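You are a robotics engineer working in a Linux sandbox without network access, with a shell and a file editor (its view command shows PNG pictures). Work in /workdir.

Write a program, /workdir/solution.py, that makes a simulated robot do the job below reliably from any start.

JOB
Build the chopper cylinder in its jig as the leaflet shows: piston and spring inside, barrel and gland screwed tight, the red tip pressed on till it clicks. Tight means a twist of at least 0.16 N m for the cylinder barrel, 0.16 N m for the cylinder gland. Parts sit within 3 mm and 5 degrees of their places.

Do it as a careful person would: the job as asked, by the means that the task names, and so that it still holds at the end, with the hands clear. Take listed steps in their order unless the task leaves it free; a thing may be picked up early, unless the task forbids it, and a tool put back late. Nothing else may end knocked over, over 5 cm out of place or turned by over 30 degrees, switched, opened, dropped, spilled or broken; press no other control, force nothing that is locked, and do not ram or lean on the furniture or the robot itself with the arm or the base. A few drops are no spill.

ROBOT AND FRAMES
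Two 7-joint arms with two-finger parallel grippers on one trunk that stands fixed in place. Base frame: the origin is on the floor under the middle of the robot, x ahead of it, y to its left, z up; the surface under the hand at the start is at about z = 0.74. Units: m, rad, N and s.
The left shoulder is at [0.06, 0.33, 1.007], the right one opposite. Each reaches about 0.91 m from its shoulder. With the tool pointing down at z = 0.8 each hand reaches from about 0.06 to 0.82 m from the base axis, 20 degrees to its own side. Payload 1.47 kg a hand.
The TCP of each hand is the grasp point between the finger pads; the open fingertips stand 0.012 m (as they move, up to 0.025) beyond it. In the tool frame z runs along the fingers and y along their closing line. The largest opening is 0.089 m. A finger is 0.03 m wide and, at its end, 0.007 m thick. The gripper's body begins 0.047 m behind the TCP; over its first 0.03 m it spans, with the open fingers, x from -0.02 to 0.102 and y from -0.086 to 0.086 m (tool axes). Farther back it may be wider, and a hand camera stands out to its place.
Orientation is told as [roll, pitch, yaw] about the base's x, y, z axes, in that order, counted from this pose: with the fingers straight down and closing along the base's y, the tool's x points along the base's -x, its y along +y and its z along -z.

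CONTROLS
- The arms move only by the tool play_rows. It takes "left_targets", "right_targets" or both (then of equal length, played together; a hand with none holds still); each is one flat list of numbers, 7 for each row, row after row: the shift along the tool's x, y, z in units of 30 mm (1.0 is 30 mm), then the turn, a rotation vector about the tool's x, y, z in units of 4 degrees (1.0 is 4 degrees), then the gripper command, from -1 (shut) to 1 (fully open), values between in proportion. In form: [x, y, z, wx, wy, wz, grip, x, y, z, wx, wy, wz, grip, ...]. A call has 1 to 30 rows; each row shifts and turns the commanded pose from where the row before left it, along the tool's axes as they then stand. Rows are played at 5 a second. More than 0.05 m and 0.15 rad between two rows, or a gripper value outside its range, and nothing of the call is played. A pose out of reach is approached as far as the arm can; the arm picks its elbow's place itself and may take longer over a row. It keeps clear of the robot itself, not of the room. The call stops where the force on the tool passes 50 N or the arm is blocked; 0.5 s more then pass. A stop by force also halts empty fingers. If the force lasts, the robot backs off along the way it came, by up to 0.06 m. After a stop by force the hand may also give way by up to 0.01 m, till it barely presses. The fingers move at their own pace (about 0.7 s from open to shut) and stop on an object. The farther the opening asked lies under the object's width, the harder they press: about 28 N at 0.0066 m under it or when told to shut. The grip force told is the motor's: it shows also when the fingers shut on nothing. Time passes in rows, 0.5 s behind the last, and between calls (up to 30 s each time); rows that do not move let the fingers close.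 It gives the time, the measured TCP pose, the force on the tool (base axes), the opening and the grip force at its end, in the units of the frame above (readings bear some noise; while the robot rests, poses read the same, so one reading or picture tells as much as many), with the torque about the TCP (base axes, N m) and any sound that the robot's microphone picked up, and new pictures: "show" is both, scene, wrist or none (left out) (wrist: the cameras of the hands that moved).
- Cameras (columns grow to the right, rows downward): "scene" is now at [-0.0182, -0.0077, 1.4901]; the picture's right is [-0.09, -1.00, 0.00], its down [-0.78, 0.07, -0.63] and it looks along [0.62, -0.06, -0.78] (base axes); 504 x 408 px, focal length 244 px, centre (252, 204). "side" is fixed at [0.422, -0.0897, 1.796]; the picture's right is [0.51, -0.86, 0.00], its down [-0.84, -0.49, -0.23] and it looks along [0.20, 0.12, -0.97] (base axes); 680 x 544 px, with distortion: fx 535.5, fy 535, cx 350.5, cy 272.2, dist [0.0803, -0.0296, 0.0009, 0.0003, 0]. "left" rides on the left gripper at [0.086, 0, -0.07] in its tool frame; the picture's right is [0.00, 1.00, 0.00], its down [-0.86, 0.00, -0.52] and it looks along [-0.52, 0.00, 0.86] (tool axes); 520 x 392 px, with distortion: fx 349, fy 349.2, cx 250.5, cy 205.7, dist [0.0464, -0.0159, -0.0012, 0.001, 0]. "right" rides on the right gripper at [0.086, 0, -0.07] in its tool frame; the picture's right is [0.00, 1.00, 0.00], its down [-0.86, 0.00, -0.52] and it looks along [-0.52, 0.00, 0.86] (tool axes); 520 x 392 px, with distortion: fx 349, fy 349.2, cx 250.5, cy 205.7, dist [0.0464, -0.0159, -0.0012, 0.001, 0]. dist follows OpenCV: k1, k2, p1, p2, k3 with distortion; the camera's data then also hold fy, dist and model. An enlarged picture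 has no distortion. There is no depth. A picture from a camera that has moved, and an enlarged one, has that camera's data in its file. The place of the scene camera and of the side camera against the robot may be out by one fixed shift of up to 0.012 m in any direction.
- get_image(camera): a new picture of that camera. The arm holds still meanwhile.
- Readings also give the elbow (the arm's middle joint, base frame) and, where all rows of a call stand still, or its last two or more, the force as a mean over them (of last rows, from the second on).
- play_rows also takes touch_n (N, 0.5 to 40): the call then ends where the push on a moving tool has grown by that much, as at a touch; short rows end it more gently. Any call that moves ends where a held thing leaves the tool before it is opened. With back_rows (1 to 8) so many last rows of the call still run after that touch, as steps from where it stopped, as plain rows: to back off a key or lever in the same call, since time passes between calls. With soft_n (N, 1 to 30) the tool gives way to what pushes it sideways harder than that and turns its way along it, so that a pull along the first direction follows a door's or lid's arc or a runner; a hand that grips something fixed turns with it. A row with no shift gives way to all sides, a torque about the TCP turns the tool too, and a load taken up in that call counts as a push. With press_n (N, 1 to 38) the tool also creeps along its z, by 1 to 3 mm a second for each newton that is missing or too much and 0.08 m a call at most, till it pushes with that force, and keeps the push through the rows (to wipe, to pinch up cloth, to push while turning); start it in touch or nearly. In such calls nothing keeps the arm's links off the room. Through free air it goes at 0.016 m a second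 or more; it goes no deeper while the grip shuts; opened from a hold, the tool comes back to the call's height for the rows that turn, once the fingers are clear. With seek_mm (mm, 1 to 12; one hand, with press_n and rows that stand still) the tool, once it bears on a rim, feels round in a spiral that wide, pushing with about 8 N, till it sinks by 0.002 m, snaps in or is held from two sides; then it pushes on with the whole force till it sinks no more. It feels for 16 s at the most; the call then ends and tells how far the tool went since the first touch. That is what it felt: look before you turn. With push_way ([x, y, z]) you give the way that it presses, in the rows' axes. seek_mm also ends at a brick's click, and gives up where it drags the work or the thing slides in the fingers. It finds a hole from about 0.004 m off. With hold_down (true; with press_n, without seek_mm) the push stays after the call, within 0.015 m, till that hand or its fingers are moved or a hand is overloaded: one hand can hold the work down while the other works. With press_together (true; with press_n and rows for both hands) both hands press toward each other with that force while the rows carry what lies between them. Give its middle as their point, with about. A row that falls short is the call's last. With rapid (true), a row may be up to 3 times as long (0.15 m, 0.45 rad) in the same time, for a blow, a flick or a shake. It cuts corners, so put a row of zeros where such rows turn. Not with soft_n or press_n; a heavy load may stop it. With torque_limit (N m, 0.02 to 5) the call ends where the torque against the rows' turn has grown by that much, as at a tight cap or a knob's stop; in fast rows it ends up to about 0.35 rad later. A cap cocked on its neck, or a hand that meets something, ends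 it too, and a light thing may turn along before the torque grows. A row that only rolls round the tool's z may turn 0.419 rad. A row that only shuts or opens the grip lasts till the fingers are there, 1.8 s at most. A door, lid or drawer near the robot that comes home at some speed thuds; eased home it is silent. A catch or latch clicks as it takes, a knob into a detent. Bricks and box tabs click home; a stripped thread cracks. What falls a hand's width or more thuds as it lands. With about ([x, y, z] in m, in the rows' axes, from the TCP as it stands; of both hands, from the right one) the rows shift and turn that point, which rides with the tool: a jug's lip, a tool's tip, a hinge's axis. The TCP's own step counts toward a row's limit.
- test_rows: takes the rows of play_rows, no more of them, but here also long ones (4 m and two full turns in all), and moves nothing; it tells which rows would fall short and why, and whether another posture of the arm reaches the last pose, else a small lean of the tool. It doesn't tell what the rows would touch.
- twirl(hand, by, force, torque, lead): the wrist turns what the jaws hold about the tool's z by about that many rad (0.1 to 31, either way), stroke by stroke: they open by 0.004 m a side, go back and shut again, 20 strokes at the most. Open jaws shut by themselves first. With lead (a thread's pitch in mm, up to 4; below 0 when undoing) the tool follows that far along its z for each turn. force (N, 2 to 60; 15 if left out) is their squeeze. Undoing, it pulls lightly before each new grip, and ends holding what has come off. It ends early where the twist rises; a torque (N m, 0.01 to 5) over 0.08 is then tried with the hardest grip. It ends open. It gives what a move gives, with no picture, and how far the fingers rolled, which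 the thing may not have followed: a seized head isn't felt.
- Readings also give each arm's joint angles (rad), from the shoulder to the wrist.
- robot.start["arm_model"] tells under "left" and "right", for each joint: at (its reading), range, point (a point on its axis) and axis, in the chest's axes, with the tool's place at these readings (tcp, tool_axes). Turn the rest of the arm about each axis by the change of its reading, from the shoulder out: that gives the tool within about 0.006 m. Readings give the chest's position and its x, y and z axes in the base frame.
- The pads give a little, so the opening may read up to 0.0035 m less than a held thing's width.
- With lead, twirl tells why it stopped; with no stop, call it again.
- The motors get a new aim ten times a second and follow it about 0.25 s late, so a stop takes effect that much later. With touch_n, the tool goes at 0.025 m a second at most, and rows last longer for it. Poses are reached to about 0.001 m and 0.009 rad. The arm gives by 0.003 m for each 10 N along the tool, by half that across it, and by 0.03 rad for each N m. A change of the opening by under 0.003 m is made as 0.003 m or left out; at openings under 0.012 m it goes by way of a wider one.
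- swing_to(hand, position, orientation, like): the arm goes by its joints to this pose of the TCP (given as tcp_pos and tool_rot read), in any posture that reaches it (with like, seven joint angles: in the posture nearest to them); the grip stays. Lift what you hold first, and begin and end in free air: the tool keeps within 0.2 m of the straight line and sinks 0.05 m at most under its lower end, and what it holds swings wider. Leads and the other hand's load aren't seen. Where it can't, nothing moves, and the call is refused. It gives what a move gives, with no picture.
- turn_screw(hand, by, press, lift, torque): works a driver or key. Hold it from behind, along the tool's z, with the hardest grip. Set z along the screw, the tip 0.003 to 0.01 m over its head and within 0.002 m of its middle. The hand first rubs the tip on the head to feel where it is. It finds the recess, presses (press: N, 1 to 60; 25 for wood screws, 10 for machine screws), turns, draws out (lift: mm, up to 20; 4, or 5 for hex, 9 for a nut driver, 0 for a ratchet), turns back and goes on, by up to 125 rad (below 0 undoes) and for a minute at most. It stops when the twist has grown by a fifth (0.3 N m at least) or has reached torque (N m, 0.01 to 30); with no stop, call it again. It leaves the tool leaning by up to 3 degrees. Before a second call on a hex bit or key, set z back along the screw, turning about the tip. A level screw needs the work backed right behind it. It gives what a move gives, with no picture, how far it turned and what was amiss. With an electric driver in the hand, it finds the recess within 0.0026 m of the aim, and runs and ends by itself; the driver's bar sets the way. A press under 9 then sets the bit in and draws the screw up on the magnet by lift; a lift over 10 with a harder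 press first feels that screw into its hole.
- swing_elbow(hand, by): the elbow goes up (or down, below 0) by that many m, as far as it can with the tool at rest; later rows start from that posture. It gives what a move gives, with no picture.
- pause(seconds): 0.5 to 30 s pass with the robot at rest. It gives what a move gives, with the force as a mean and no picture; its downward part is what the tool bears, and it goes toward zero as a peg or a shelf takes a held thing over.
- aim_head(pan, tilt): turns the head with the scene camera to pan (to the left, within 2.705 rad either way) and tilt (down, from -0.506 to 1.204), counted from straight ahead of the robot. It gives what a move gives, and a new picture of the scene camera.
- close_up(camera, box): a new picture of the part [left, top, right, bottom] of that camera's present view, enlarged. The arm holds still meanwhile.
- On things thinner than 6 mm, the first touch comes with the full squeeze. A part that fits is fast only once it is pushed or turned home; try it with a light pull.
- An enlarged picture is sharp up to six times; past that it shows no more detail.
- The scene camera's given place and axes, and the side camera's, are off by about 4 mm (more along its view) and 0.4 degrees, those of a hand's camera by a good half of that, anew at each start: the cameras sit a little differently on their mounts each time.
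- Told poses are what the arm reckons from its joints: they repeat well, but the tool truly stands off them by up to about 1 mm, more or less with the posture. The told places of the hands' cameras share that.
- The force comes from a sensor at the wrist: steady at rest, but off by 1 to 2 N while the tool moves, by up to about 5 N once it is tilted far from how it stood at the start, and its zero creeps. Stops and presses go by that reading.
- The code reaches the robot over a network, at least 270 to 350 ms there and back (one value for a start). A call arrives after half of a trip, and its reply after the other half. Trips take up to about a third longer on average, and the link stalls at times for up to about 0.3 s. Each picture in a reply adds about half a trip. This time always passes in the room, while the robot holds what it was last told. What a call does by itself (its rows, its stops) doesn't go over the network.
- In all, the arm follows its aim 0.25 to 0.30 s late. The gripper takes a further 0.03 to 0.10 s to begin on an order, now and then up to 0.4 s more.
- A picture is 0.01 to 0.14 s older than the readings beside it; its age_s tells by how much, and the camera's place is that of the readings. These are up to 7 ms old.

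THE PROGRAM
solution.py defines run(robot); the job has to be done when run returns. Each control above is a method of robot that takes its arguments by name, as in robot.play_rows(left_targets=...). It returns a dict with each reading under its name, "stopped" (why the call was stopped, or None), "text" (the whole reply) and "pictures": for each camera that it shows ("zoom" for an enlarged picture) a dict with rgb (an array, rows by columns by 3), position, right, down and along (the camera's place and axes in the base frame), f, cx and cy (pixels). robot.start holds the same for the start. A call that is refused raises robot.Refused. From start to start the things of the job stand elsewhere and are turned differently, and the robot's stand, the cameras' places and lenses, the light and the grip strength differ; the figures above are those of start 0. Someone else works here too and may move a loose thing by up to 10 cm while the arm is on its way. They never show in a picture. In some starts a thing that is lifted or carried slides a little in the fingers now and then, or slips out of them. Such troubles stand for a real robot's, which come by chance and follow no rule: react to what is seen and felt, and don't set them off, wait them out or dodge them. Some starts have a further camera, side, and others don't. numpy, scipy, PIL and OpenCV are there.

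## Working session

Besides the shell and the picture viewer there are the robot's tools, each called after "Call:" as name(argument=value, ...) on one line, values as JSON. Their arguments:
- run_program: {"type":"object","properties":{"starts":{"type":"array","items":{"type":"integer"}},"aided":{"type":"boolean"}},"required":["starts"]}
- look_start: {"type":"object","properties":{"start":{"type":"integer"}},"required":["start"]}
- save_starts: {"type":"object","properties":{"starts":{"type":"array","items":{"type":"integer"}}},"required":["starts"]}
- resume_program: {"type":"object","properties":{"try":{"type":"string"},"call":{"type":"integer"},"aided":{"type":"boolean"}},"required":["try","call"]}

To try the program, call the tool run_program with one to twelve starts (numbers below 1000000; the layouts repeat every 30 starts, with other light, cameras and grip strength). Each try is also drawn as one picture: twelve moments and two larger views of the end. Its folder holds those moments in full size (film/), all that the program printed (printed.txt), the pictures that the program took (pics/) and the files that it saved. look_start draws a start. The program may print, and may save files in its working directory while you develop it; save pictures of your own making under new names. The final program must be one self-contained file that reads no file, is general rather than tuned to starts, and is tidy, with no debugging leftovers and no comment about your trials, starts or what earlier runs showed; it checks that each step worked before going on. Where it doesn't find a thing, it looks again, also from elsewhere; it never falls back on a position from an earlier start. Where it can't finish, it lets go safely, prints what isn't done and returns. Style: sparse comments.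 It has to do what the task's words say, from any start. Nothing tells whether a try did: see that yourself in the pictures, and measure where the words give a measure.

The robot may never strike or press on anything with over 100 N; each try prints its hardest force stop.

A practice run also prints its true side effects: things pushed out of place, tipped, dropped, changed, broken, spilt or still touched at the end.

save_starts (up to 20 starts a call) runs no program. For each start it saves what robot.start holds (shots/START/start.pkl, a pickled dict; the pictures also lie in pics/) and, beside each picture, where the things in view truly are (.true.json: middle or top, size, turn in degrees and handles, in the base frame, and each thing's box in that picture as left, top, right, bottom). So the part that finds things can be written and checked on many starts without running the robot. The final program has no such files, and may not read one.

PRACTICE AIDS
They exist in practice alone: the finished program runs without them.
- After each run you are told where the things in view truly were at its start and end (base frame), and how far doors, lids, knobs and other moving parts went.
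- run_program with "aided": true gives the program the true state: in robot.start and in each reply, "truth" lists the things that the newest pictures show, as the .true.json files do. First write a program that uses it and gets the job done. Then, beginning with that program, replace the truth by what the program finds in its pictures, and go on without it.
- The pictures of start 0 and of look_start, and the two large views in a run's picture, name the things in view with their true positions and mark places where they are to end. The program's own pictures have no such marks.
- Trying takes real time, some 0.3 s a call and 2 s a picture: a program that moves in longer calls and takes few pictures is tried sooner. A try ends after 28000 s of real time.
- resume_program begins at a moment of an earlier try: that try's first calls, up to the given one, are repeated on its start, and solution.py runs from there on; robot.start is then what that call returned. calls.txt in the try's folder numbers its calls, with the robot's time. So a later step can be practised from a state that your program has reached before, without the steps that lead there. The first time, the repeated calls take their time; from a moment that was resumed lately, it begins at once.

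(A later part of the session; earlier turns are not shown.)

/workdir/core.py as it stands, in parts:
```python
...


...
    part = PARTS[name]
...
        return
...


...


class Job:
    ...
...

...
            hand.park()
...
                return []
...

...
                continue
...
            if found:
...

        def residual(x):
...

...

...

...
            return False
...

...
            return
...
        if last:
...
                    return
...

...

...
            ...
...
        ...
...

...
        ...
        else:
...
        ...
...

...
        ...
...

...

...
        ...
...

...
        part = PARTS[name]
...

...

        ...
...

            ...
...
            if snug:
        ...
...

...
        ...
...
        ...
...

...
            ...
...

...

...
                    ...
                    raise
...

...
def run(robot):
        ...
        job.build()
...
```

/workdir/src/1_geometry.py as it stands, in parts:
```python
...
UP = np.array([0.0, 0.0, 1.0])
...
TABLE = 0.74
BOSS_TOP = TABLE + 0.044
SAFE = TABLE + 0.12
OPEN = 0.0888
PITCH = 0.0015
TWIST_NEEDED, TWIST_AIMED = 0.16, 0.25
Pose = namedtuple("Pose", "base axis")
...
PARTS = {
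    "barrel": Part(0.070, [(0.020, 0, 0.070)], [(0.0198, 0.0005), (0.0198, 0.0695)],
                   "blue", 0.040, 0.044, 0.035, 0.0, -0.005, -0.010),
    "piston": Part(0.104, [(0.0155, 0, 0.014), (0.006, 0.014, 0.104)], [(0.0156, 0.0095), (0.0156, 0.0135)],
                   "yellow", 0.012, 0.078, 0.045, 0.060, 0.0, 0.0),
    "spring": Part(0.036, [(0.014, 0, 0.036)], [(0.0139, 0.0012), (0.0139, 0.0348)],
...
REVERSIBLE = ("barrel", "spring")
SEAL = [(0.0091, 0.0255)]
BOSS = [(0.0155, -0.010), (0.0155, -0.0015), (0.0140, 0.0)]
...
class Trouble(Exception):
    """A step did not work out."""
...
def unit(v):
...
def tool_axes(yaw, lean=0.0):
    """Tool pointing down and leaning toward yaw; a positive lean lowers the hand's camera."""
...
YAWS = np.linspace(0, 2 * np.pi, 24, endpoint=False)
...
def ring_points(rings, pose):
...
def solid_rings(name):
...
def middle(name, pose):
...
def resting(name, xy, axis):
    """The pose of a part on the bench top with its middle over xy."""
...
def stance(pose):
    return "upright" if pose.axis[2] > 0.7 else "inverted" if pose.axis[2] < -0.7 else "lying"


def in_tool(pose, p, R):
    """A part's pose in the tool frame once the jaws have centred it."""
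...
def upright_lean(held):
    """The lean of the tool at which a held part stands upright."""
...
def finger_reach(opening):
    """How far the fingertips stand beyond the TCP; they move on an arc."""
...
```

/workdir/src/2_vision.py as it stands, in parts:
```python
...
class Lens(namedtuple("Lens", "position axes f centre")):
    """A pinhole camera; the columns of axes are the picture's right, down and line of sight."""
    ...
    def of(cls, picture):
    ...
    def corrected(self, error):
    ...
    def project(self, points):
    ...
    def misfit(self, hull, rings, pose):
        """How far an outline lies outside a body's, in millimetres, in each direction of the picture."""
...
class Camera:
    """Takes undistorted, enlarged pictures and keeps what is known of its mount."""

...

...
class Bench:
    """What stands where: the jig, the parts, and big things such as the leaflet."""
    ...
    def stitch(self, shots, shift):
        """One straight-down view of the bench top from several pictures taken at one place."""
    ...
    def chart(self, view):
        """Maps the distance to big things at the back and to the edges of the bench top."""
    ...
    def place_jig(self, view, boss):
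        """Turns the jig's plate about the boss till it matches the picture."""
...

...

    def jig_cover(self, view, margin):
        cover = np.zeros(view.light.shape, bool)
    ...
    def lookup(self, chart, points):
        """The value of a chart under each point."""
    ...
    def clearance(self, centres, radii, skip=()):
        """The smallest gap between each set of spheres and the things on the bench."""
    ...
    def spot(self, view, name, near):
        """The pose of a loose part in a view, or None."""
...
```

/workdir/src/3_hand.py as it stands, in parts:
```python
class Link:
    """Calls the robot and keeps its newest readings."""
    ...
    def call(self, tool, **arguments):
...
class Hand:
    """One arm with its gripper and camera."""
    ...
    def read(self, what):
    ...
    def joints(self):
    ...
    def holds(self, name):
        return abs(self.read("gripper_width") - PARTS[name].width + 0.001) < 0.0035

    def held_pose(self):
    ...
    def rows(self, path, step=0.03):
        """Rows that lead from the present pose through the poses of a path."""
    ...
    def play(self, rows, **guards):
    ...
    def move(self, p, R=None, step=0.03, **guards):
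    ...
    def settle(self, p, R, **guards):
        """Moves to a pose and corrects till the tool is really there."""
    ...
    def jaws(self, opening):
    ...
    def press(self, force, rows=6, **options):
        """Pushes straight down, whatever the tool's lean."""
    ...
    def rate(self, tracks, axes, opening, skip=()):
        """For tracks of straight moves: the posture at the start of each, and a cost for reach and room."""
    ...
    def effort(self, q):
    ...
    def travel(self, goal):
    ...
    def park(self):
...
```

```bash
cd /workdir/src
cat > 4_job.py <<'EOF'
def upright_grip(name, low, yaw, lean):
    """Tool pose that grips a standing part with the lowest finger corner level with the point low on its axis."""
    R, bite = tool_axes(yaw, lean), 0.010
    pinch = low + UP * (bite * np.cos(lean) + 0.015 * abs(np.sin(lean)))
    return pinch - (finger_reach(PARTS[name].width) - bite) * R[:, 2], R


def grips(name, pose):
    """Sets of tool poses that take a part, each with its lean and the part's pose that it counts from."""
    part = PARTS[name]
    if name in REVERSIBLE and stance(pose) == "inverted":
        pose = reversed_pose(name, pose)
    if stance(pose) != "lying":
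        low = pose.base + (UP * part.bare if stance(pose) == "upright" else pose.axis * (part.height - 0.003))
        for lean in np.radians([0, -7, 7, -14, 14, -21, 21, -28, 28]):
            yield lean, pose, [upright_grip(name, low, yaw, lean) for yaw in YAWS]
        return
    for end in (pose, reversed_pose(name, pose)) if name in REVERSIBLE else (pose,):
        pinch = end.base + part.waist * end.axis
        for side, lean in product((0, np.pi), np.radians([30, 24, 18, 9, 0, -12, -24])):
            bite = min(0.014, (pinch[2] - TABLE - 0.002 - 0.015 * abs(np.sin(lean))) / np.cos(lean))
            R = tool_axes(np.arctan2(end.axis[1], end.axis[0]) + side, lean)
            if bite > 0.002:
                yield lean, end, [(pinch - (finger_reach(part.width) - bite) * R[:, 2], R)]


def landing(held):
    """A cost for how a held part would come to rest on the bench, and the tool's lean for that."""
    options = []
    for quarters in range(-2, 3):
        wanted = upright_lean(held) - quarters * np.pi / 2
        lean = np.clip(wanted, -1.15, 0.5)
        options.append((3 * abs(quarters) + 3 * abs(wanted - lean) + 9 * (abs(wanted - lean) > 0.43), lean))
    return min(options)


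class Job:
    def __init__(self, robot):
        self.link, self.bench = Link(robot), Bench()
        self.hands = [Hand(self.link, self.bench, side) for side in ("left", "right")]
        self.scene, self.scene_shift = Camera(self.link, "scene"), np.zeros(3)
        self.done = []

    def send(self, hand, q):
        """Takes one hand to a posture, with the other out of the way."""
        for other in self.hands:
            if other is not hand:
                other.park()
        hand.travel(q)

    def survey(self, pan=0.0):
        """Looks over the whole bench with the head; gives the names of the parts seen."""
        bench = self.bench
        for hand in self.hands:
            hand.park()
        lens = Lens.of(self.link.call("aim_head", pan=pan, tilt=0.85)["pictures"]["scene"])
        tiles = product(((0.6, bench.FAR), (bench.NEAR, 0.62)), ((-bench.SIDE, 0.01), (-0.01, bench.SIDE)))
        shots = [self.scene.shoot(lens.project(np.array(list(product(xs, ys, [TABLE]))))) for xs, ys in tiles]
        view, centre = bench.stitch(shots, self.scene_shift), np.array([0.6, 0.0, TABLE])
        if bench.boss is None:
            boss = view.boss(centre)
            if not boss:
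                return []
            bench.place_jig(view, boss[1])
        bench.chart(view)
        seen = {name: bench.spot(view, name, centre) for name in PARTS if name not in bench.built}
        bench.parts.update({name: pose for name, pose in seen.items() if pose})
        return [name for name, pose in seen.items() if pose]

    def calibrate(self, hand):
        """Looks at the boss from several sides to learn its place and the true mount of the hand's camera."""
        boss, sights, used = self.bench.boss, [], []
        yaws, leans = np.array(list(product(YAWS, np.radians([0, -12, 12, -24, 24])))).T
        axes = np.array([tool_axes(*a) for a in zip(yaws, leans)])
        for distance in (0.19, 0.10, 0.10, 0.19, 0.12, 0.16, 0.14):
            q, cost = hand.rate((boss - distance * axes[:, :, 2])[:, None], axes, hand.opening)
            cost += leans ** 2 + 0.5 * hand.effort(q) + sum(0.5 * (1 + np.cos(yaws - a)) ** 2 for a in used)
            best = np.argmin(cost)
            if len(sights) == 4 or np.isinf(cost[best]):
                continue
            used.append(yaws[best])
            self.send(hand, q[best])
            wide = hand.view().boss(boss)
            view = wide and hand.view(ring_points([(0.032, -0.004)], Pose(wide[1], UP)))
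            found = wide and view.boss(wide[1])
            if found:
                sights.append((view.lens, found[0]))
                boss = found[1]
        if len(sights) < 3:
            raise Trouble(f"the {hand.side} hand's camera does not find the jig")

        def residual(x):
            pose = Pose(np.r_[boss[:2] + x[:2], BOSS_TOP], UP)
            misfits = [lens.corrected(x[2:]).misfit(hull, BOSS, pose) / 1.5 for lens, hull in sights]
            return np.concatenate([*misfits, x[2:5] / 0.002, x[5:] / 0.004])

        x = least_squares(residual, np.zeros(8), x_scale=0.002).x
        hand.boss, hand.camera.error = np.r_[boss[:2] + x[:2], BOSS_TOP], x[2:]

    def prepare(self):
        for pan in (0.0, 0.2, -0.2):
            if self.bench.boss is None:
                self.survey(pan)
        if self.bench.boss is None:
            raise Trouble("the jig is not in sight")
        for hand in self.hands:
            if hand.boss is None:
                hand.jaws(OPEN)
                self.calibrate(hand)
                self.scene_shift += hand.boss - self.bench.boss
                self.bench.shift(hand.boss - self.bench.boss)

    def look(self, hand, name):
        """Notes the loose parts in the hand's view and measures one closely; tells whether it is there."""
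        bench = self.bench
        p, R = hand.pose()
        view, near = hand.view(), p + R[:, 2] * (p[2] - TABLE) / -R[2, 2]
        seen = {other: bench.spot(view, other, near) for other in PARTS if other not in bench.built}
        bench.parts.update({other: pose for other, pose in seen.items() if pose})
        if not seen[name]:
            return False
        view = hand.view(ring_points([(r + 0.012, z) for r, z in PARTS[name].outline], seen[name]))
        pose = bench.spot(view, name, seen[name].base)
        seal = view.seal(pose) if pose and name == "gland" else None
        if seal is not None:
            pose = view.lens.fit(seal, SEAL, lambda x: resting(name, x, UP), pose.base[:2])[1]
        bench.parts[name] = pose or seen[name]
        return bool(pose)

    def search(self, name):
        """Looks for a part with the head, then with the hands from all over the bench."""
        if name in self.survey():
            return
        places = [np.array([x, y, TABLE]) for x, y in product((0.46, 0.62, 0.78), (-0.33, -0.11, 0.11, 0.33))]
        last = self.bench.parts.pop(name, None)
        if last:
            places = sorted([last.base, *places], key=lambda place: np.linalg.norm(place - last.base))
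        axes = np.array([tool_axes(*a) for a in product(YAWS, (0.0, -0.25, 0.25, -0.5))])
        for place in places:
            hand = self.hands[0 if place[1] > 0 else 1]
            q, cost = hand.rate((place - 0.21 * axes[:, :, 2])[:, None], axes, hand.opening)
            if np.isfinite(cost.min()):
                self.send(hand, q[np.argmin(cost + hand.effort(q))])
                if self.look(hand, name):
                    return
        raise Trouble(f"the {name} is nowhere to be seen")

    def entry(self, hand, name, held):
        """The best way to bring a held part into place: cost, first posture, track and tool axes."""
        part, lean = PARTS[name], upright_lean(held)
        if abs(lean) > 0.55:
            return np.inf, None, None, None
        axes = np.array([tool_axes(yaw, lean) for yaw in YAWS])
        seat = hand.boss + UP * part.seat - axes @ held.base
        mouth = seat + UP * (part.rim + 0.008 - part.seat)
        rise = max(0.02, SAFE - BOSS_TOP - part.rim - 0.008)
        tracks = np.stack([mouth - axes[:, :, 2] * rise / np.cos(lean), mouth, seat], 1)
        q, cost = hand.rate(tracks, axes, part.width + 0.014, skip=[*self.bench.built, name])
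        best = np.argmin(cost + (hand.effort(q) if hand.part else 0))
        return cost[best], q[best], tracks[best], axes[best]

    def choose_grip(self, name):
        """The hand, first posture, track, tool axes and part pose of the best way to take a part."""
        options = []
        for hand, (lean, pose, poses) in product(self.hands, grips(name, self.bench.parts[name])):
            p, axes = (np.array(v) for v in zip(*poses))
            tracks = np.stack([p - axes[:, :, 2] * (SAFE - TABLE) / np.cos(lean), p], 1)
            q, cost = hand.rate(tracks, axes, PARTS[name].width + 0.024, skip=[name])
            cost += hand.effort(q)
            best = np.argmin(cost)
            if np.isfinite(cost[best]):
                held = in_tool(pose, p[best], axes[best])
                onward = min(self.entry(hand, name, held)[0] + 2.5 * lean ** 2, 3.5 + landing(held)[0])
                options.append((cost[best] + onward, hand, q[best], tracks[best], axes[best], pose))
        if not options:
            raise Trouble(f"the {name} is out of reach")
        return min(options, key=lambda option: option[0])[1:]

    def pick(self, name):
        """Goes over a part, looks again till it lies under the hand, then takes and lifts it."""
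        looker = None
        for _ in range(6):
            if name not in self.bench.parts:
                self.search(name)
            hand, q, (hover, grip), R, pose = self.choose_grip(name)
            if hand is looker and np.abs(q - hand.joints()).max() < 0.3 and np.linalg.norm(hover - hand.pose()[0]) < 0.02:
                break
            hand.opening = PARTS[name].width + 0.024
            self.send(hand, q)
            looker = hand if self.look(hand, name) else self.search(name)
        else:
            raise Trouble(f"the {name} can't be pinned down")
        hand.move(hover, R)
        hand.jaws(PARTS[name].width + 0.024)
        hand.settle(grip, R, touch_n=5)
        hand.jaws(0)
        if not hand.holds(name):
            raise Trouble(f"the fingers missed the {name}")
        hand.part, hand.held = name, in_tool(pose, *hand.pose())
        del self.bench.parts[name]
        hand.move(hover, R)
        return hand

    def put_down(self, hand):
        """Sets the held part on a free place that both hands reach, upright if the grip allows."""
        name, held, lean = hand.part, hand.held, landing(hand.held)[1]
        places = np.array(list(product(np.arange(0.40, 0.61, 0.04), np.arange(-0.16, 0.17, 0.04), [TABLE])))
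        room = np.minimum(self.bench.clearance(places[:, None] + UP * 0.02, np.zeros(1)),
                          self.bench.lookup(self.bench.top, places) - 0.04)
        price = np.maximum(0, 1 - room / 0.08) * 4 + 3 * np.linalg.norm(places[:, :2] - [0.5, 0], axis=1)
        keep = [i for i in np.argsort(price)[:16] if room[i] > 0.035]
        body = np.vstack([ring_points(solid_rings(name), held),
                          list(product((-0.018, 0.018), [0], [finger_reach(PARTS[name].width) + 0.002]))])
        height = -(body @ tool_axes(0, lean)[2]).min()
        axes = np.array([tool_axes(yaw, lean) for _ in keep for yaw in YAWS]).reshape(-1, 3, 3)
        rest = np.repeat(places[keep], len(YAWS), 0) - axes @ middle(name, held) * [1, 1, 0] + UP * height
        away = rest - axes[:, :, 2] * 0.06 + UP * 0.01
        tracks = np.stack([rest + UP * (SAFE - TABLE), rest, away, away + UP * 0.1], 1)
        q, cost = hand.rate(tracks, axes, PARTS[name].width + 0.024)
        cost += hand.effort(q) + np.repeat(price[keep], len(YAWS))
        if not np.isfinite(cost).any():
            raise Trouble(f"there is no free place for the {name}")
        best = np.argmin(cost)
        self.send(hand, q[best])
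        hand.move(rest[best] + UP * 0.012, axes[best], touch_n=5)
        hand.move(rest[best] - UP * 0.012, axes[best], step=0.002, touch_n=3)
        pose = hand.held_pose()
        axis = UP if pose.axis[2] > 0.7 else -UP if pose.axis[2] < -0.7 else unit(pose.axis * [1, 1, 0])
        hand.part, self.bench.parts[name] = None, resting(name, middle(name, pose)[:2], axis)
        hand.jaws(PARTS[name].width + 0.024)
        hand.play(hand.rows([(p, axes[best]) for p in tracks[best, 2:]]))

    def insert(self, hand):
        """Brings the held part into its place and lets go; tells whether it went in."""
        name, part = hand.part, PARTS[hand.part]
        cost, q, track, R = self.entry(hand, name, hand.held)
        if np.isinf(cost):
            return False
        hover, mouth, seat = track
        self.send(hand, q)
        hand.settle(mouth, R, touch_n=5)
        hand.move(seat - UP * (0.0 if name == "spring" else 0.004), R, step=0.002, touch_n=3)
        if hand.pose()[0][2] > seat[2] + 0.002:
            hand.press(8, rows=2, seek_mm=4)
        seated = hand.pose()[0][2] < seat[2] + 0.0025
        if seated:
            if name == "tip":
                hand.heard = ""
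                hand.press(18, rows=10)
            hand.part, self.bench.parts[name] = None, Pose(hand.boss + UP * part.home, UP)
            self.bench.built.append(name)
            hand.jaws(part.width + 0.014)
        p, R = hand.pose()
        hand.play(hand.rows([(np.r_[p[:2], mouth[2]], R), (hover, R)], step=0.01))
        return seated

    def choose_sweep(self, name):
        """The hand, first posture, first yaw, span and lean of the best stroke around a threaded part."""
        part, options = PARTS[name], []
        yaws = np.linspace(0, -2 * np.pi, 48, endpoint=False)
        for hand, lean in product(self.hands, np.radians([0, -6, 6, -12, 12, -18, 18])):
            low = hand.boss + UP * (part.seat + part.bare - 0.002)
            p, axes = (np.array(v) for v in zip(*[upright_grip(name, low, yaw, lean) for yaw in yaws]))
            q, cost = hand.rate(np.stack([p - 0.07 * axes[:, :, 2], p], 1), axes, part.width + 0.014, self.bench.built)
            for first, steps in product(range(48), (20, 16, 12, 8, 5)):
                window = (first + np.arange(steps + 1)) % 48
                if np.abs(np.diff(q[window], axis=0)).max() < 0.5:
                    price = cost[window].mean() + 0.3 * cost[window].max() + 4 * lean ** 2 + 8 / steps
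                    price += 0.5 * hand.effort(q[[first]])[0]
                    options.append((price, hand, q[first], yaws[first], steps * 2 * np.pi / 48, lean))
        best = min(options, key=lambda option: option[0])
        if np.isinf(best[0]):
            raise Trouble(f"no hand has room to turn the {name}")
        return best[1:]

    def screw(self, name):
        """Turns a part down its thread stroke by stroke, then tightens it in small steps by the twist felt."""
        part = PARTS[name]
        hand, q, yaw, span, lean = self.choose_sweep(name)
        low = hand.boss + UP * (part.seat + part.bare - 0.002)

        def at(angle):
            return upright_grip(name, low - UP * PITCH * angle / (2 * np.pi), yaw - angle, lean)

        def angle():
            x = hand.pose()[1][:, 0]
            return (yaw - np.arctan2(-x[1], -x[0]) + 1.0) % (2 * np.pi) - 1.0

        def arc(goal):
            return hand.rows([at(a) for a in np.linspace(angle(), goal, int(abs(goal - angle()) / 0.135) + 2)[1:]])

        def twist():
            return (hand.read("torque") + np.cross(hand.pose()[0] - low, hand.read("contact_force")))[2]

        self.send(hand, q)
        hand.jaws(part.width + 0.014)
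        hand.settle(*at(0), touch_n=5)
        turned, snug, peak = 0.0, False, 0.0
        while turned < 6 * 2 * np.pi:
            idle = twist()
            hand.jaws(0)
            if not hand.holds(name):
                raise Trouble(f"the {name} is not where it should be turned")
            if snug:
                peak = 0.0
                for step in np.arange(0.05, min(span, 0.7), 0.05):
                    hand.move(*at(angle() + 0.05))
                    peak = max(peak, twist() - idle)
                    if peak > TWIST_AIMED or (step > 0.22 and peak < 0.06):
                        break
                snug = peak > 0.06
            else:
                snug = hand.play(arc(span), torque_limit=0.1)
            turned += max(angle(), 0.5)
            hand.jaws(part.width + 0.014)
            if peak > 1.25 * TWIST_NEEDED:
                break
            hand.play(arc(0))
        p, R = hand.pose()
        hand.move(p - 0.07 * R[:, 2])
        if peak <= 1.25 * TWIST_NEEDED:
            raise Trouble(f"the {name} does not come tight")

    def click(self):
        """Presses on the tip with shut fingers till it has clicked home."""
        options = []
        for hand, lean in product(self.hands, np.radians([0, -8, 8, -16, 16, -24])):
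            axes = np.array([tool_axes(yaw, lean) for yaw in YAWS])
            corner = [0.012 * np.sign(lean), 0, finger_reach(0)]
            home = hand.boss + UP * (PARTS["tip"].home + PARTS["tip"].height + 0.003 * abs(lean)) - axes @ corner
            q, cost = hand.rate(np.stack([home + UP * 0.03, home], 1), axes, 0.0, self.bench.built)
            best = np.argmin(cost + hand.effort(q))
            options.append((cost[best] + 5 * lean ** 2, hand, q[best], home[best], axes[best]))
        cost, hand, q, home, R = min(options, key=lambda option: option[0])
        if np.isinf(cost):
            raise Trouble("no hand has room to press the tip")
        self.send(hand, q)
        hand.jaws(0)
        hand.settle(home + UP * 0.012, R, touch_n=5)
        hand.move(home - UP * 0.004, R, step=0.002, touch_n=3)
        hand.heard = ""
        for force in (20, 29, 38):
            if "snap" not in hand.heard:
                hand.press(force, rows=8)
        hand.move(home + UP * 0.012, R, step=0.005)
        touched = hand.move(home - UP * 0.004, R, step=0.002, touch_n=3)
        proud = hand.pose()[0][2] - home[2]
        hand.move(home + UP * 0.03, R)
        if not touched or (proud > 0.003 and "snap" not in hand.heard):
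            raise Trouble("the tip has not clicked home")

    def fit(self, name):
        while name not in self.bench.built:
            hand = self.pick(name)
            if self.insert(hand):
                break
            self.put_down(hand)
            self.relays += 1
            if self.relays > 8:
                raise Trouble(f"the {name} won't go in")
        if name in ("barrel", "gland"):
            self.screw(name)
        if name == "tip" and not any("snap" in hand.heard for hand in self.hands):
            self.click()

    def let_go(self):
        """Sets down what is held and lifts the hands off the work."""
        for hand in self.hands:
            if not hand.part:
                hand.jaws(max(hand.opening, hand.read("gripper_width") + 0.014))
            p, R = hand.pose()
            if p[2] < SAFE + 0.08:
                hand.move(p + (UP if hand.part else -R[:, 2]) * (SAFE + 0.08 - p[2]), touch_n=8)
            if hand.part:
                self.put_down(hand)

    def attempt(self, step, *arguments):
        for tries_left in range(5, -1, -1):
            try:
                self.let_go() if tries_left < 5 else None
                return step(*arguments)
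            except Trouble as trouble:
                if not tries_left:
                    raise
                print(f"{trouble}; trying again")

    def build(self):
        self.attempt(self.prepare)
        for name in PARTS:
            self.relays = 0
            self.attempt(self.fit, name)
            self.done.append(name)


def run(robot):
    job = Job(robot)
    try:
        job.build()
        print("The cylinder is built.")
    except Trouble as trouble:
        print(f"Stopped: {trouble}. Not done: {', '.join(name for name in PARTS if name not in job.done)}.")
        job.let_go()
    for hand in job.hands:
        hand.park()
EOF
python3 - <<'EOF'
import re
s=open('/workdir/src/2_vision.py').read()
s=s.replace('''    def jig_cover(self''','''    def shift(self, by):
        """Moves all that the head has seen, to agree with a closer look."""
        self.boss, self.map = self.boss + by, self.map._replace(position=self.map.position + by)
        self.parts = {name: pose._replace(base=pose.base + by) for name, pose in self.parts.items()}

    def jig_cover(self''',1)
open('/workdir/src/2_vision.py','w').write(s)
EOF
cat > ../dev/survey_only.py <<'EOF'


def run(robot):
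    import pickle
    job = Job(robot)
    shots = []
    shoot = job.scene.shoot
    job.scene.shoot = lambda px: (shots.append(shoot(px)), shots[-1])[1]
    try:
        print(job.survey())
    finally:
        pickle.dump(dict(shots=[(rgb, tuple(l)) for rgb, l in shots], read={k: v for k, v in job.link.readings.items() if k != 'pictures'}), open('survey.pkl', 'wb'))
    print(job.bench.boss, job.bench.parts)
EOF
cat > ../build.sh <<'EOF'
#!/bin/sh
cd /workdir
cat src/1_geometry.py src/2_vision.py src/3_hand.py src/4_job.py > core.py
cat core.py "$@" > solution.py
python3 -m py_compile solution.py && wc -l solution.py
EOF
chmod +x ../build.sh; ../build.sh dev/survey_only.py
```

```text
1073 solution.py
```

Call:
run_program(starts=[0,1], aided=true)

```text
start 0: the program ran to its end; ended at 10 s after 7 calls; force stops 0; side effects: none; picture: runs/013_start0/film.png
truly, at the start (base frame, m): piston with rod middle [0.643, 0.183, 0.792], turned 67.0 degrees; return spring middle [0.579, -0.18, 0.758], turned 35.0 degrees; cylinder barrel middle [0.494, 0.024, 0.76], turned -179.0 degrees; cylinder gland middle [0.667, -0.228, 0.753], turned -167.0 degrees; rod tip middle [0.572, -0.119, 0.749], turned 23.0 degrees; cylinder foot middle [0.624, 0.05, 0.768], turned -90.0 degrees
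truly, at the end (base frame, m): piston with rod middle [0.643, 0.183, 0.792], turned 67.0 degrees; return spring middle [0.579, -0.18, 0.758], turned 35.0 degrees; cylinder barrel middle [0.494, 0.024, 0.76], turned -179.0 degrees; cylinder gland middle [0.667, -0.228, 0.753], turned -167.0 degrees; rod tip middle [0.572, -0.119, 0.749], turned 23.0 degrees
['barrel', 'piston', 'spring', 'gland', 'tip']
[0.61838435 0.03884161 0.784     ] {'barrel': Pose(base=array([0.44843584, 0.01275096, 0.76      ]), axis=array([0.99998716, 0.00506675, 0.        ])), 'piston': Pose(base=array([0.62667198, 0.16996823, 0.74      ]), axis=array([0., 0., 1.])), 'spring': Pose(base=array([ 0.56714192, -0.1885105 ,  0.74      ]), axis=array([0., 0., 1.])), 'gland': Pose(base=array([ 0.65536056, -0.23671026,  0.74      ]), axis=array([0., 0., 1.])), 'tip': Pose(base=array([ 0.55975696, -0.12834818,  0.74      ]), axis=array([0., 0., 1.]))}

start 1: the program ran to its end; ended at 10 s after 7 calls; force stops 0; side effects: none; picture: runs/013_start1/film.png
truly, at the start (base frame, m): piston with rod middle [0.54, 0.318, 0.792], turned -147.0 degrees; return spring middle [0.522, 0.096, 0.758], turned -89.0 degrees; cylinder barrel middle [0.721, 0.212, 0.76], turned -52.0 degrees; cylinder gland middle [0.724, -0.06, 0.753], turned 8.0 degrees; rod tip middle [0.613, -0.089, 0.749], turned -11.0 degrees; cylinder foot middle [0.623, 0.1, 0.768], turned -90.0 degrees
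truly, at the end (base frame, m): piston with rod middle [0.54, 0.318, 0.792], turned -147.0 degrees; return spring middle [0.522, 0.096, 0.758], turned -89.0 degrees; cylinder barrel middle [0.721, 0.212, 0.76], turned -52.0 degrees; cylinder gland middle [0.724, -0.06, 0.753], turned 8.0 degrees; rod tip middle [0.613, -0.089, 0.749], turned -11.0 degrees
['barrel', 'piston', 'spring', 'gland', 'tip']
[0.63693605 0.10043486 0.784     ] {'barrel': Pose(base=array([0.74971933, 0.18505079, 0.76      ]), axis=array([-0.59940208,  0.80044809,  0.        ])), 'piston': Pose(base=array([0.5431672 , 0.31756283, 0.74      ]), axis=array([0., 0., 1.])), 'spring': Pose(base=array([0.52711878, 0.09689619, 0.74      ]), axis=array([0., 0., 1.])), 'gland': Pose(base=array([ 0.73235614, -0.05969786,  0.74      ]), axis=array([0., 0., 1.])), 'tip': Pose(base=array([ 0.61819777, -0.08906523,  0.74      ]), axis=array([0., 0., 1.]))}
```

```bash
cd /workdir; cat > dev/dbg.py <<'EOF'


# ---- development logging ----
import pickle, time, traceback
np.set_printoptions(precision=4, suppress=True, linewidth=200)
_log = open('log.txt', 'w', buffering=1)
_rec = open('rec.pkl', 'wb')
_names = {'barrel': 'cylinder barrel', 'piston': 'piston with rod', 'spring': 'return spring', 'gland': 'cylinder gland', 'tip': 'rod tip', 'foot': 'cylinder foot'}
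_state = dict(n=0, truth={}, tag='')
def say(*a): print(*a, file=_log)
def _call(self, tool, **k):
    try:
        reply = getattr(self.robot, tool)(**k)
    except self.robot.Refused as e:
        say('      refused', tool, e); raise
    self.readings.update(reply); _state['n'] += 1
    for t in reply.get('truth') or []:
        _state['truth'][t['name']] = dict(t, n=_state['n'])
    side = k.get('hand') or ('left' if 'left_targets' in k else 'right' if 'right_targets' in k else None)
    if side:
        r = self.readings
        extra = [x for x in reply['text'].split('\n') if not x.startswith(('time', 'left_', 'right_', 'chest', 'head', 'left joints', 'right joints', 'stops so far'))]
        opts = {a: b for a, b in k.items() if a in ('touch_n', 'press_n', 'seek_mm', 'torque_limit')}
        say(f"      [{_state['n']}] {r['time']} {tool[:5]} {side[0]} n={len(k.get(side + '_targets', [])) // 7} {opts or ''} p={r[side + '_tcp_pos']} F={r[side + '_contact_force']} Tz={r[side + '_torque'][2]} w={r[side + '_gripper_width']}", ' | '.join(e[:150] for e in extra))
    for cam, pic in (reply.get('pictures') or {}).items():
        if cam == 'zoom':
            pickle.dump(dict(n=_state['n'], tag=_state['tag'], camera=k.get('camera'), png=cv2.imencode('.png', pic['rgb'][..., ::-1])[1], lens=tuple(Lens.of(pic)), truth=reply.get('truth'),
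                             read={a: b for a, b in self.readings.items() if a not in ('pictures', 'text', 'arm_model', 'truth')}, error=_state.get('job') and {h.side: h.camera.error for h in _state['job'].hands},
                             held=_state.get('job') and {h.side: h.part and (h.part, tuple(h.held)) for h in _state['job'].hands}), _rec); _rec.flush()
            say(f"      [{_state['n']}] picture {k.get('camera')} {_state['tag']}")
    return reply
Link.call = _call
def truth_of(name):
    t = _state['truth'].get(_names[name])
    return t if t and _state['n'] - t['n'] < 2 else None
def versus(name, pose):
    t = truth_of(name)
    if t is None or pose is None: return ''
    return f"true {t['centre']} tilt {t['tilt']} yaw {t['yaw']} err_mm {((middle(name, pose) - t['centre']) * 1000).round(1)} axis {pose.axis.round(2)}"
def wrap(cls, method, after=None):
    inner = getattr(cls, method)
    def outer(self, *a, **k):
        label = ' '.join(x.side if isinstance(x, Hand) else x for x in a if isinstance(x, (Hand, str)))
        old, _state['tag'] = _state['tag'], f'{method} {label}'
        if cls is Job: _state['job'] = self
        say(f'> {method} {label}'); t = time.process_time()
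        try:
            out = inner(self, *a, **k)
        except Trouble as e:
            say(f'! {method}: {e}'); raise
        finally:
            _state['tag'] = old
        if after: say(f'< {method} {label} ({time.process_time() - t:.1f}s)', after(self, out, *a))
        return out
    setattr(cls, method, outer)
def _lean(R): return np.degrees(np.arctan2(-R[2, 0], -R[2, 2])).round()
def _yaw(R): return np.degrees(np.arctan2(R[1, 1], R[0, 1]) - np.pi / 2).round() % 360
wrap(Job, 'survey', lambda s, o, *a: '\n'.join([str(o) + str(s.bench.boss) + str(s.bench.jig_axes[:, 0] if s.bench.boss is not None else '')] + [f'    {n} {versus(n, p)}' for n, p in s.bench.parts.items()]))
wrap(Job, 'calibrate', lambda s, o, h: f"boss {h.boss} error {h.camera.error * 1000} foot {(_state['truth'].get('cylinder foot') or {}).get('centre')}")
wrap(Job, 'look', lambda s, o, h, n: f'{o} {versus(n, s.bench.parts.get(n))}')
wrap(Job, 'choose_grip', lambda s, o, n: f'{o[0].side} yaw {_yaw(o[3])} lean {_lean(o[3])} q {o[1].round(2)}')
wrap(Job, 'choose_sweep', lambda s, o, n: f'{o[0].side} {np.degrees(o[2:]).round()} q {o[1].round(2)}')
for m in ('search', 'pick', 'put_down', 'screw', 'click', 'let_go'): wrap(Job, m)
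wrap(Job, 'insert', lambda s, o, h: o)
_run = run
def run(robot):
    pickle.dump({k: v for k, v in robot.start.items()}, open('start.pkl', 'wb'))
    try:
        _run(robot)
    except Exception:
        say(traceback.format_exc()); raise
EOF
cat > dev/inhand_log.py <<'EOF'
def _peek(hand, tag):
    if hand.part:
        old, _state['tag'] = _state['tag'], f'inhand {hand.side} {hand.part} {tag}'
        hand.view(ring_points([(r + 0.012, z) for r, z in PARTS[hand.part].outline], hand.held_pose()))
        say('  inhand', tag, hand.part, versus(hand.part, hand.held_pose())); _state['tag'] = old
_move, _travel = Hand.move, Hand.travel
def _move2(self, *a, **k):
    if self.part and _state['tag'].startswith('pick'):
        _peek(self, 'gripped'); out = _move(self, *a, **k); _peek(self, 'lifted'); return out
    return _move(self, *a, **k)
def _travel2(self, goal):
    _travel(self, goal); _peek(self, 'carried')
Hand.move, Hand.travel = _move2, _travel2
EOF
./build.sh dev/dbg.py dev/inhand_log.py; wc -l src/*
```

```text
1144 solution.py
  203 src/1_geometry.py
  276 src/2_vision.py
  177 src/3_hand.py
  404 src/4_job.py
 1060 total
```

Call:
run_program(starts=[0,1,2,3], aided=true)

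```text
start 0: the program ran to its end; ended at 579 s after 264 calls; force stops 0; side effects: none; picture: runs/014_start0/film.png
truly, at the start (base frame, m): piston with rod middle [0.643, 0.183, 0.792], turned 67.0 degrees; return spring middle [0.579, -0.18, 0.758], turned 35.0 degrees; cylinder barrel middle [0.494, 0.024, 0.76], turned -179.0 degrees; cylinder gland middle [0.667, -0.228, 0.753], turned -167.0 degrees; rod tip middle [0.572, -0.119, 0.749], turned 23.0 degrees; cylinder foot middle [0.624, 0.05, 0.768], turned -90.0 degrees
truly, at the end (base frame, m): piston with rod middle [0.63, 0.05, 0.836], turned 65.0 degrees; return spring middle [0.628, 0.05, 0.816], turned 12.0 degrees; cylinder barrel middle [0.63, 0.05, 0.809], turned -98.0 degrees; cylinder gland middle [0.63, 0.05, 0.849], turned -87.0 degrees; rod tip middle [0.63, 0.05, 0.887], turned 23.0 degrees
The cylinder is built.

start 1: the program ran to its end; ended at 641 s after 279 calls; force stops 0; side effects: none; picture: runs/014_start1/film.png
truly, at the start (base frame, m): piston with rod middle [0.54, 0.318, 0.792], turned -147.0 degrees; return spring middle [0.522, 0.096, 0.758], turned -89.0 degrees; cylinder barrel middle [0.721, 0.212, 0.76], turned -52.0 degrees; cylinder gland middle [0.724, -0.06, 0.753], turned 8.0 degrees; rod tip middle [0.613, -0.089, 0.749], turned -11.0 degrees; cylinder foot middle [0.623, 0.1, 0.768], turned -90.0 degrees
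truly, at the end (base frame, m): piston with rod middle [0.63, 0.1, 0.836], turned 173.0 degrees; return spring middle [0.632, 0.099, 0.816], turned -99.0 degrees; cylinder barrel middle [0.63, 0.1, 0.809], turned -5.0 degrees; cylinder gland middle [0.63, 0.1, 0.849], turned 28.0 degrees; rod tip middle [0.63, 0.1, 0.886], turned -15.0 degrees
the hand met something on its way; trying again
The cylinder is built.

start 2: the program ran to its end; ended at 562 s after 265 calls; force stops 0; side effects: none; picture: runs/014_start2/film.png
truly, at the start (base frame, m): piston with rod middle [0.673, 0.071, 0.792], turned 33.0 degrees; return spring middle [0.695, -0.296, 0.758], turned -95.0 degrees; cylinder barrel middle [0.57, -0.005, 0.76], turned 168.0 degrees; cylinder gland middle [0.763, -0.287, 0.753], turned -124.0 degrees; rod tip middle [0.803, 0.034, 0.749], turned -35.0 degrees
truly, at the end (base frame, m): piston with rod middle [0.68, -0.051, 0.836], turned 24.0 degrees; return spring middle [0.68, -0.052, 0.816], turned -87.0 degrees; cylinder barrel middle [0.68, -0.05, 0.809], turned 23.0 degrees; cylinder gland middle [0.68, -0.05, 0.849], turned -83.0 degrees; rod tip middle [0.68, -0.051, 0.887], turned -48.0 degrees
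The cylinder is built.

start 3: the program ran to its end; ended at 584 s after 272 calls; force stops 0; side effects: none; picture: runs/014_start3/film.png
truly, at the start (base frame, m): piston with rod middle [0.622, 0.267, 0.792], turned -60.0 degrees; return spring middle [0.72, 0.325, 0.758], turned -44.0 degrees; cylinder barrel middle [0.76, 0.175, 0.76], turned -171.0 degrees; cylinder gland middle [0.635, -0.031, 0.753], turned 127.0 degrees; rod tip middle [0.657, -0.145, 0.749], turned 28.0 degrees
truly, at the end (base frame, m): piston with rod middle [0.63, 0.149, 0.836], turned -75.0 degrees; return spring middle [0.629, 0.149, 0.816], turned -38.0 degrees; cylinder barrel middle [0.63, 0.15, 0.809], turned 69.0 degrees; cylinder gland middle [0.63, 0.15, 0.849], turned 163.0 degrees; rod tip middle [0.63, 0.149, 0.886], turned 59.0 degrees
The cylinder is built.
```

```bash
cd /workdir; grep -v "^      \|^>" runs/014_start1/log.txt | cut -c1-190 | grep -v "inhand gripped\|inhand lifted"; grep -B6 -A3 "^!" runs/014_start1/log.txt | cut -c1-260 | head -20
```

```text
< survey  (0.4s) ['barrel', 'piston', 'spring', 'gland', 'tip'][0.6367 0.1004 0.784 ][0. 1. 0.]
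    barrel true [0.721, 0.212, 0.76] tilt 90 yaw -52.0 err_mm [7.8 0.9 0. ] axis [-0.6  0.8  0. ]
    piston true [0.54, 0.318, 0.792] tilt 0 yaw -147.0 err_mm [ 3.1 -0.5  0. ] axis [0. 0. 1.]
    spring true [0.522, 0.096, 0.758] tilt 0 yaw -89.0 err_mm [5.3 0.8 0. ] axis [0. 0. 1.]
    gland true [0.724, -0.06, 0.753] tilt 0 yaw 8.0 err_mm [ 8.3 -0.1 -0.2] axis [0. 0. 1.]
    tip true [0.613, -0.089, 0.749] tilt 0 yaw -11.0 err_mm [ 5.2 -0.2  0. ] axis [0. 0. 1.]
< calibrate left (0.4s) boss [0.6302 0.1001 0.784 ] error [-0.3603 -1.5404 -3.5975 -0.6413  1.2135  0.8649] foot [0.623, 0.1, 0.768]
< calibrate right (0.5s) boss [0.6303 0.0996 0.784 ] error [ 2.4382  1.061  -2.0333 -4.6746  0.6244 -0.6479] foot [0.623, 0.1, 0.768]
< choose_grip barrel (0.4s) left yaw 307.0 lean 24.0 q [-0.1   0.46  0.15  1.76  0.4   0.7   1.96]
< look left barrel (0.1s) True true [0.721, 0.212, 0.76] tilt 90 yaw -52.0 err_mm [-0.3  1.6  0. ] axis [-0.6  0.8  0. ]
< choose_grip barrel (0.4s) left yaw 307.0 lean 24.0 q [-0.1   0.45  0.15  1.77  0.41  0.7   1.96]
! pick: the hand met something on its way
< choose_grip barrel (0.4s) left yaw 307.0 lean 24.0 q [-0.1   0.45  0.15  1.77  0.41  0.7   1.96]
< look left barrel (0.1s) True true [0.775, 0.279, 0.76] tilt 90 yaw -40.0 err_mm [1.8 1.6 0. ] axis [0.65 0.76 0.  ]
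< choose_grip barrel (0.4s) left yaw 50.0 lean 24.0 q [ 0.35  0.69 -0.16  1.38 -0.34  0.91 -1.85]
< look left barrel (0.1s) True true [0.775, 0.279, 0.76] tilt 90 yaw -40.0 err_mm [-0.4 -0.9  0. ] axis [0.64 0.76 0.  ]
< choose_grip barrel (0.4s) left yaw 50.0 lean 24.0 q [ 0.36  0.68 -0.16  1.39 -0.35  0.91 -1.84]
< insert left (0.0s) False
  inhand carried barrel true [0.522, -0.041, 0.894] tilt 3 yaw 4.0 err_mm [-2.2  1.2  0.8] axis [ 0. -0.  1.]
< choose_grip barrel (0.8s) right yaw 225.0 lean -7.0 q [ 0.54  0.14  0.    2.01  0.04  0.87 -0.26]
< look right barrel (0.1s) True true [0.52, -0.042, 0.775] tilt 0 yaw 4.0 err_mm [-0.6 -0.5  0. ] axis [0. 0. 1.]
< choose_grip barrel (0.8s) right yaw 225.0 lean -7.0 q [ 0.54  0.14  0.    2.01  0.04  0.87 -0.27]
  inhand carried barrel true [0.624, 0.096, 0.895] tilt 0 yaw -11.0 err_mm [-1.  -0.4  0.1] axis [-0.  0.  1.]
< insert right (0.1s) True
< choose_sweep barrel (0.4s) left [-142.  150.    0.] q [0.38 0.54 0.   1.46 0.   1.15 1.04]
< choose_grip piston (0.6s) left yaw 255.0 lean -0.0 q [0.03 0.03 0.   2.02 0.   1.09 1.34]
< look left piston (0.1s) True true [0.54, 0.318, 0.792] tilt 0 yaw -147.0 err_mm [0.9 1.1 0. ] axis [0. 0. 1.]
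< choose_grip piston (0.5s) left yaw 255.0 lean -0.0 q [0.02 0.04 0.   2.   0.   1.1  1.33]
  inhand carried piston true [0.629, 0.099, 0.924] tilt 0 yaw 168.0 err_mm [ 1.2  0.6 -0.8] axis [-0. -0.  1.]
< insert left (0.1s) True
< choose_grip spring (0.6s) left yaw 80.0 lean 24.0 q [ 0.8   0.48 -0.09  1.63 -0.33  1.28 -0.89]
< look left spring (0.1s) True true [0.522, 0.096, 0.758] tilt 0 yaw -89.0 err_mm [0.6 0.1 0. ] axis [0. 0. 1.]
< choose_grip spring (0.7s) left yaw 75.0 lean 14.0 q [ 0.66  0.31 -0.05  1.82 -0.24  1.11 -1.1 ]
< look left spring (0.1s) True true [0.522, 0.096, 0.758] tilt 0 yaw -89.0 err_mm [0.6 0.4 0. ] axis [0. 0. 1.]
< choose_grip spring (0.7s) left yaw 75.0 lean 7.0 q [ 0.57  0.26 -0.02  1.9  -0.13  1.02 -1.22]
  inhand carried spring true [0.628, 0.098, 0.934] tilt 1 yaw -104.0 err_mm [ 0.9  0.5 -0.2] axis [0. 0. 1.]
< insert left (0.1s) True
< choose_grip gland (0.5s) right yaw 195.0 lean -7.0 q [ 0.38  0.79 -0.01  1.14 -0.01  1.09  0.12]
< look right gland (0.1s) True true [0.724, -0.06, 0.753] tilt 0 yaw 8.0 err_mm [ 0.7 -0.4 -0.2] axis [0. 0. 1.]
< choose_grip gland (0.6s) right yaw 195.0 lean -7.0 q [ 0.4   0.8  -0.01  1.12 -0.01  1.1   0.14]
  inhand carried gland true [0.629, 0.096, 0.928] tilt 0 yaw 23.0 err_mm [ 0.2 -0.6 -1.4] axis [0. 0. 1.]
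< insert right (0.1s) True
< choose_sweep gland (0.3s) left [-195.  150.    0.] q [0.38 0.52 0.   1.41 0.   1.21 0.12]
< choose_grip tip (0.7s) left yaw 120.0 lean -7.0 q [ 0.61  0.71  0.02  1.28  0.04  1.04 -0.44]
< look left tip (0.1s) True true [0.613, -0.089, 0.749] tilt 0 yaw -11.0 err_mm [ 0.9 -0.2  0. ] axis [0. 0. 1.]
< choose_grip tip (0.7s) left yaw 120.0 lean -7.0 q [ 0.61  0.72  0.02  1.27  0.04  1.04 -0.44]
  inhand carried tip true [0.628, 0.1, 0.923] tilt 0 yaw -15.0 err_mm [0.9 0.1 1.8] axis [-0.  0.  1.]
< insert left (0.1s) True
< look left barrel (0.1s) True true [0.721, 0.212, 0.76] tilt 90 yaw -52.0 err_mm [-0.3  1.6  0. ] axis [-0.6  0.8  0. ]
> choose_grip barrel
< choose_grip barrel (0.4s) left yaw 307.0 lean 24.0 q [-0.1   0.45  0.15  1.77  0.41  0.7   1.96]
      [39] 68.5 play_ l n=1  p=[0.6856, 0.2595, 0.8896] F=[-0.1, 0.1, 0.0] Tz=0.01 w=0.064 
      [40] 69.6 play_ l n=1  p=[0.6856, 0.2594, 0.8896] F=[0.1, -0.1, 0.0] Tz=0.01 w=0.064 
      [41] 75.3 play_ l n=5 {'touch_n': 5} p=[0.7148, 0.2239, 0.7909] F=[-0.5, 0.2, 1.2] Tz=0.03 w=0.064 stopped in row 5 (left hand): the force on the tool changed by as much as was asked; the commanded pose now lies on the row's line, as far along as th
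! pick: the hand met something on its way
> let_go 
      [42] 76.6 play_ l n=1  p=[0.7133, 0.2245, 0.7897] F=[-0.2, 0.0, 0.0] Tz=0.01 w=0.0781 
      [43] 84.3 play_ l n=6 {'touch_n': 8} p=[0.6758, 0.2721, 0.927] F=[0.0, -0.1, 0.1] Tz=0.01 w=0.0781 
```

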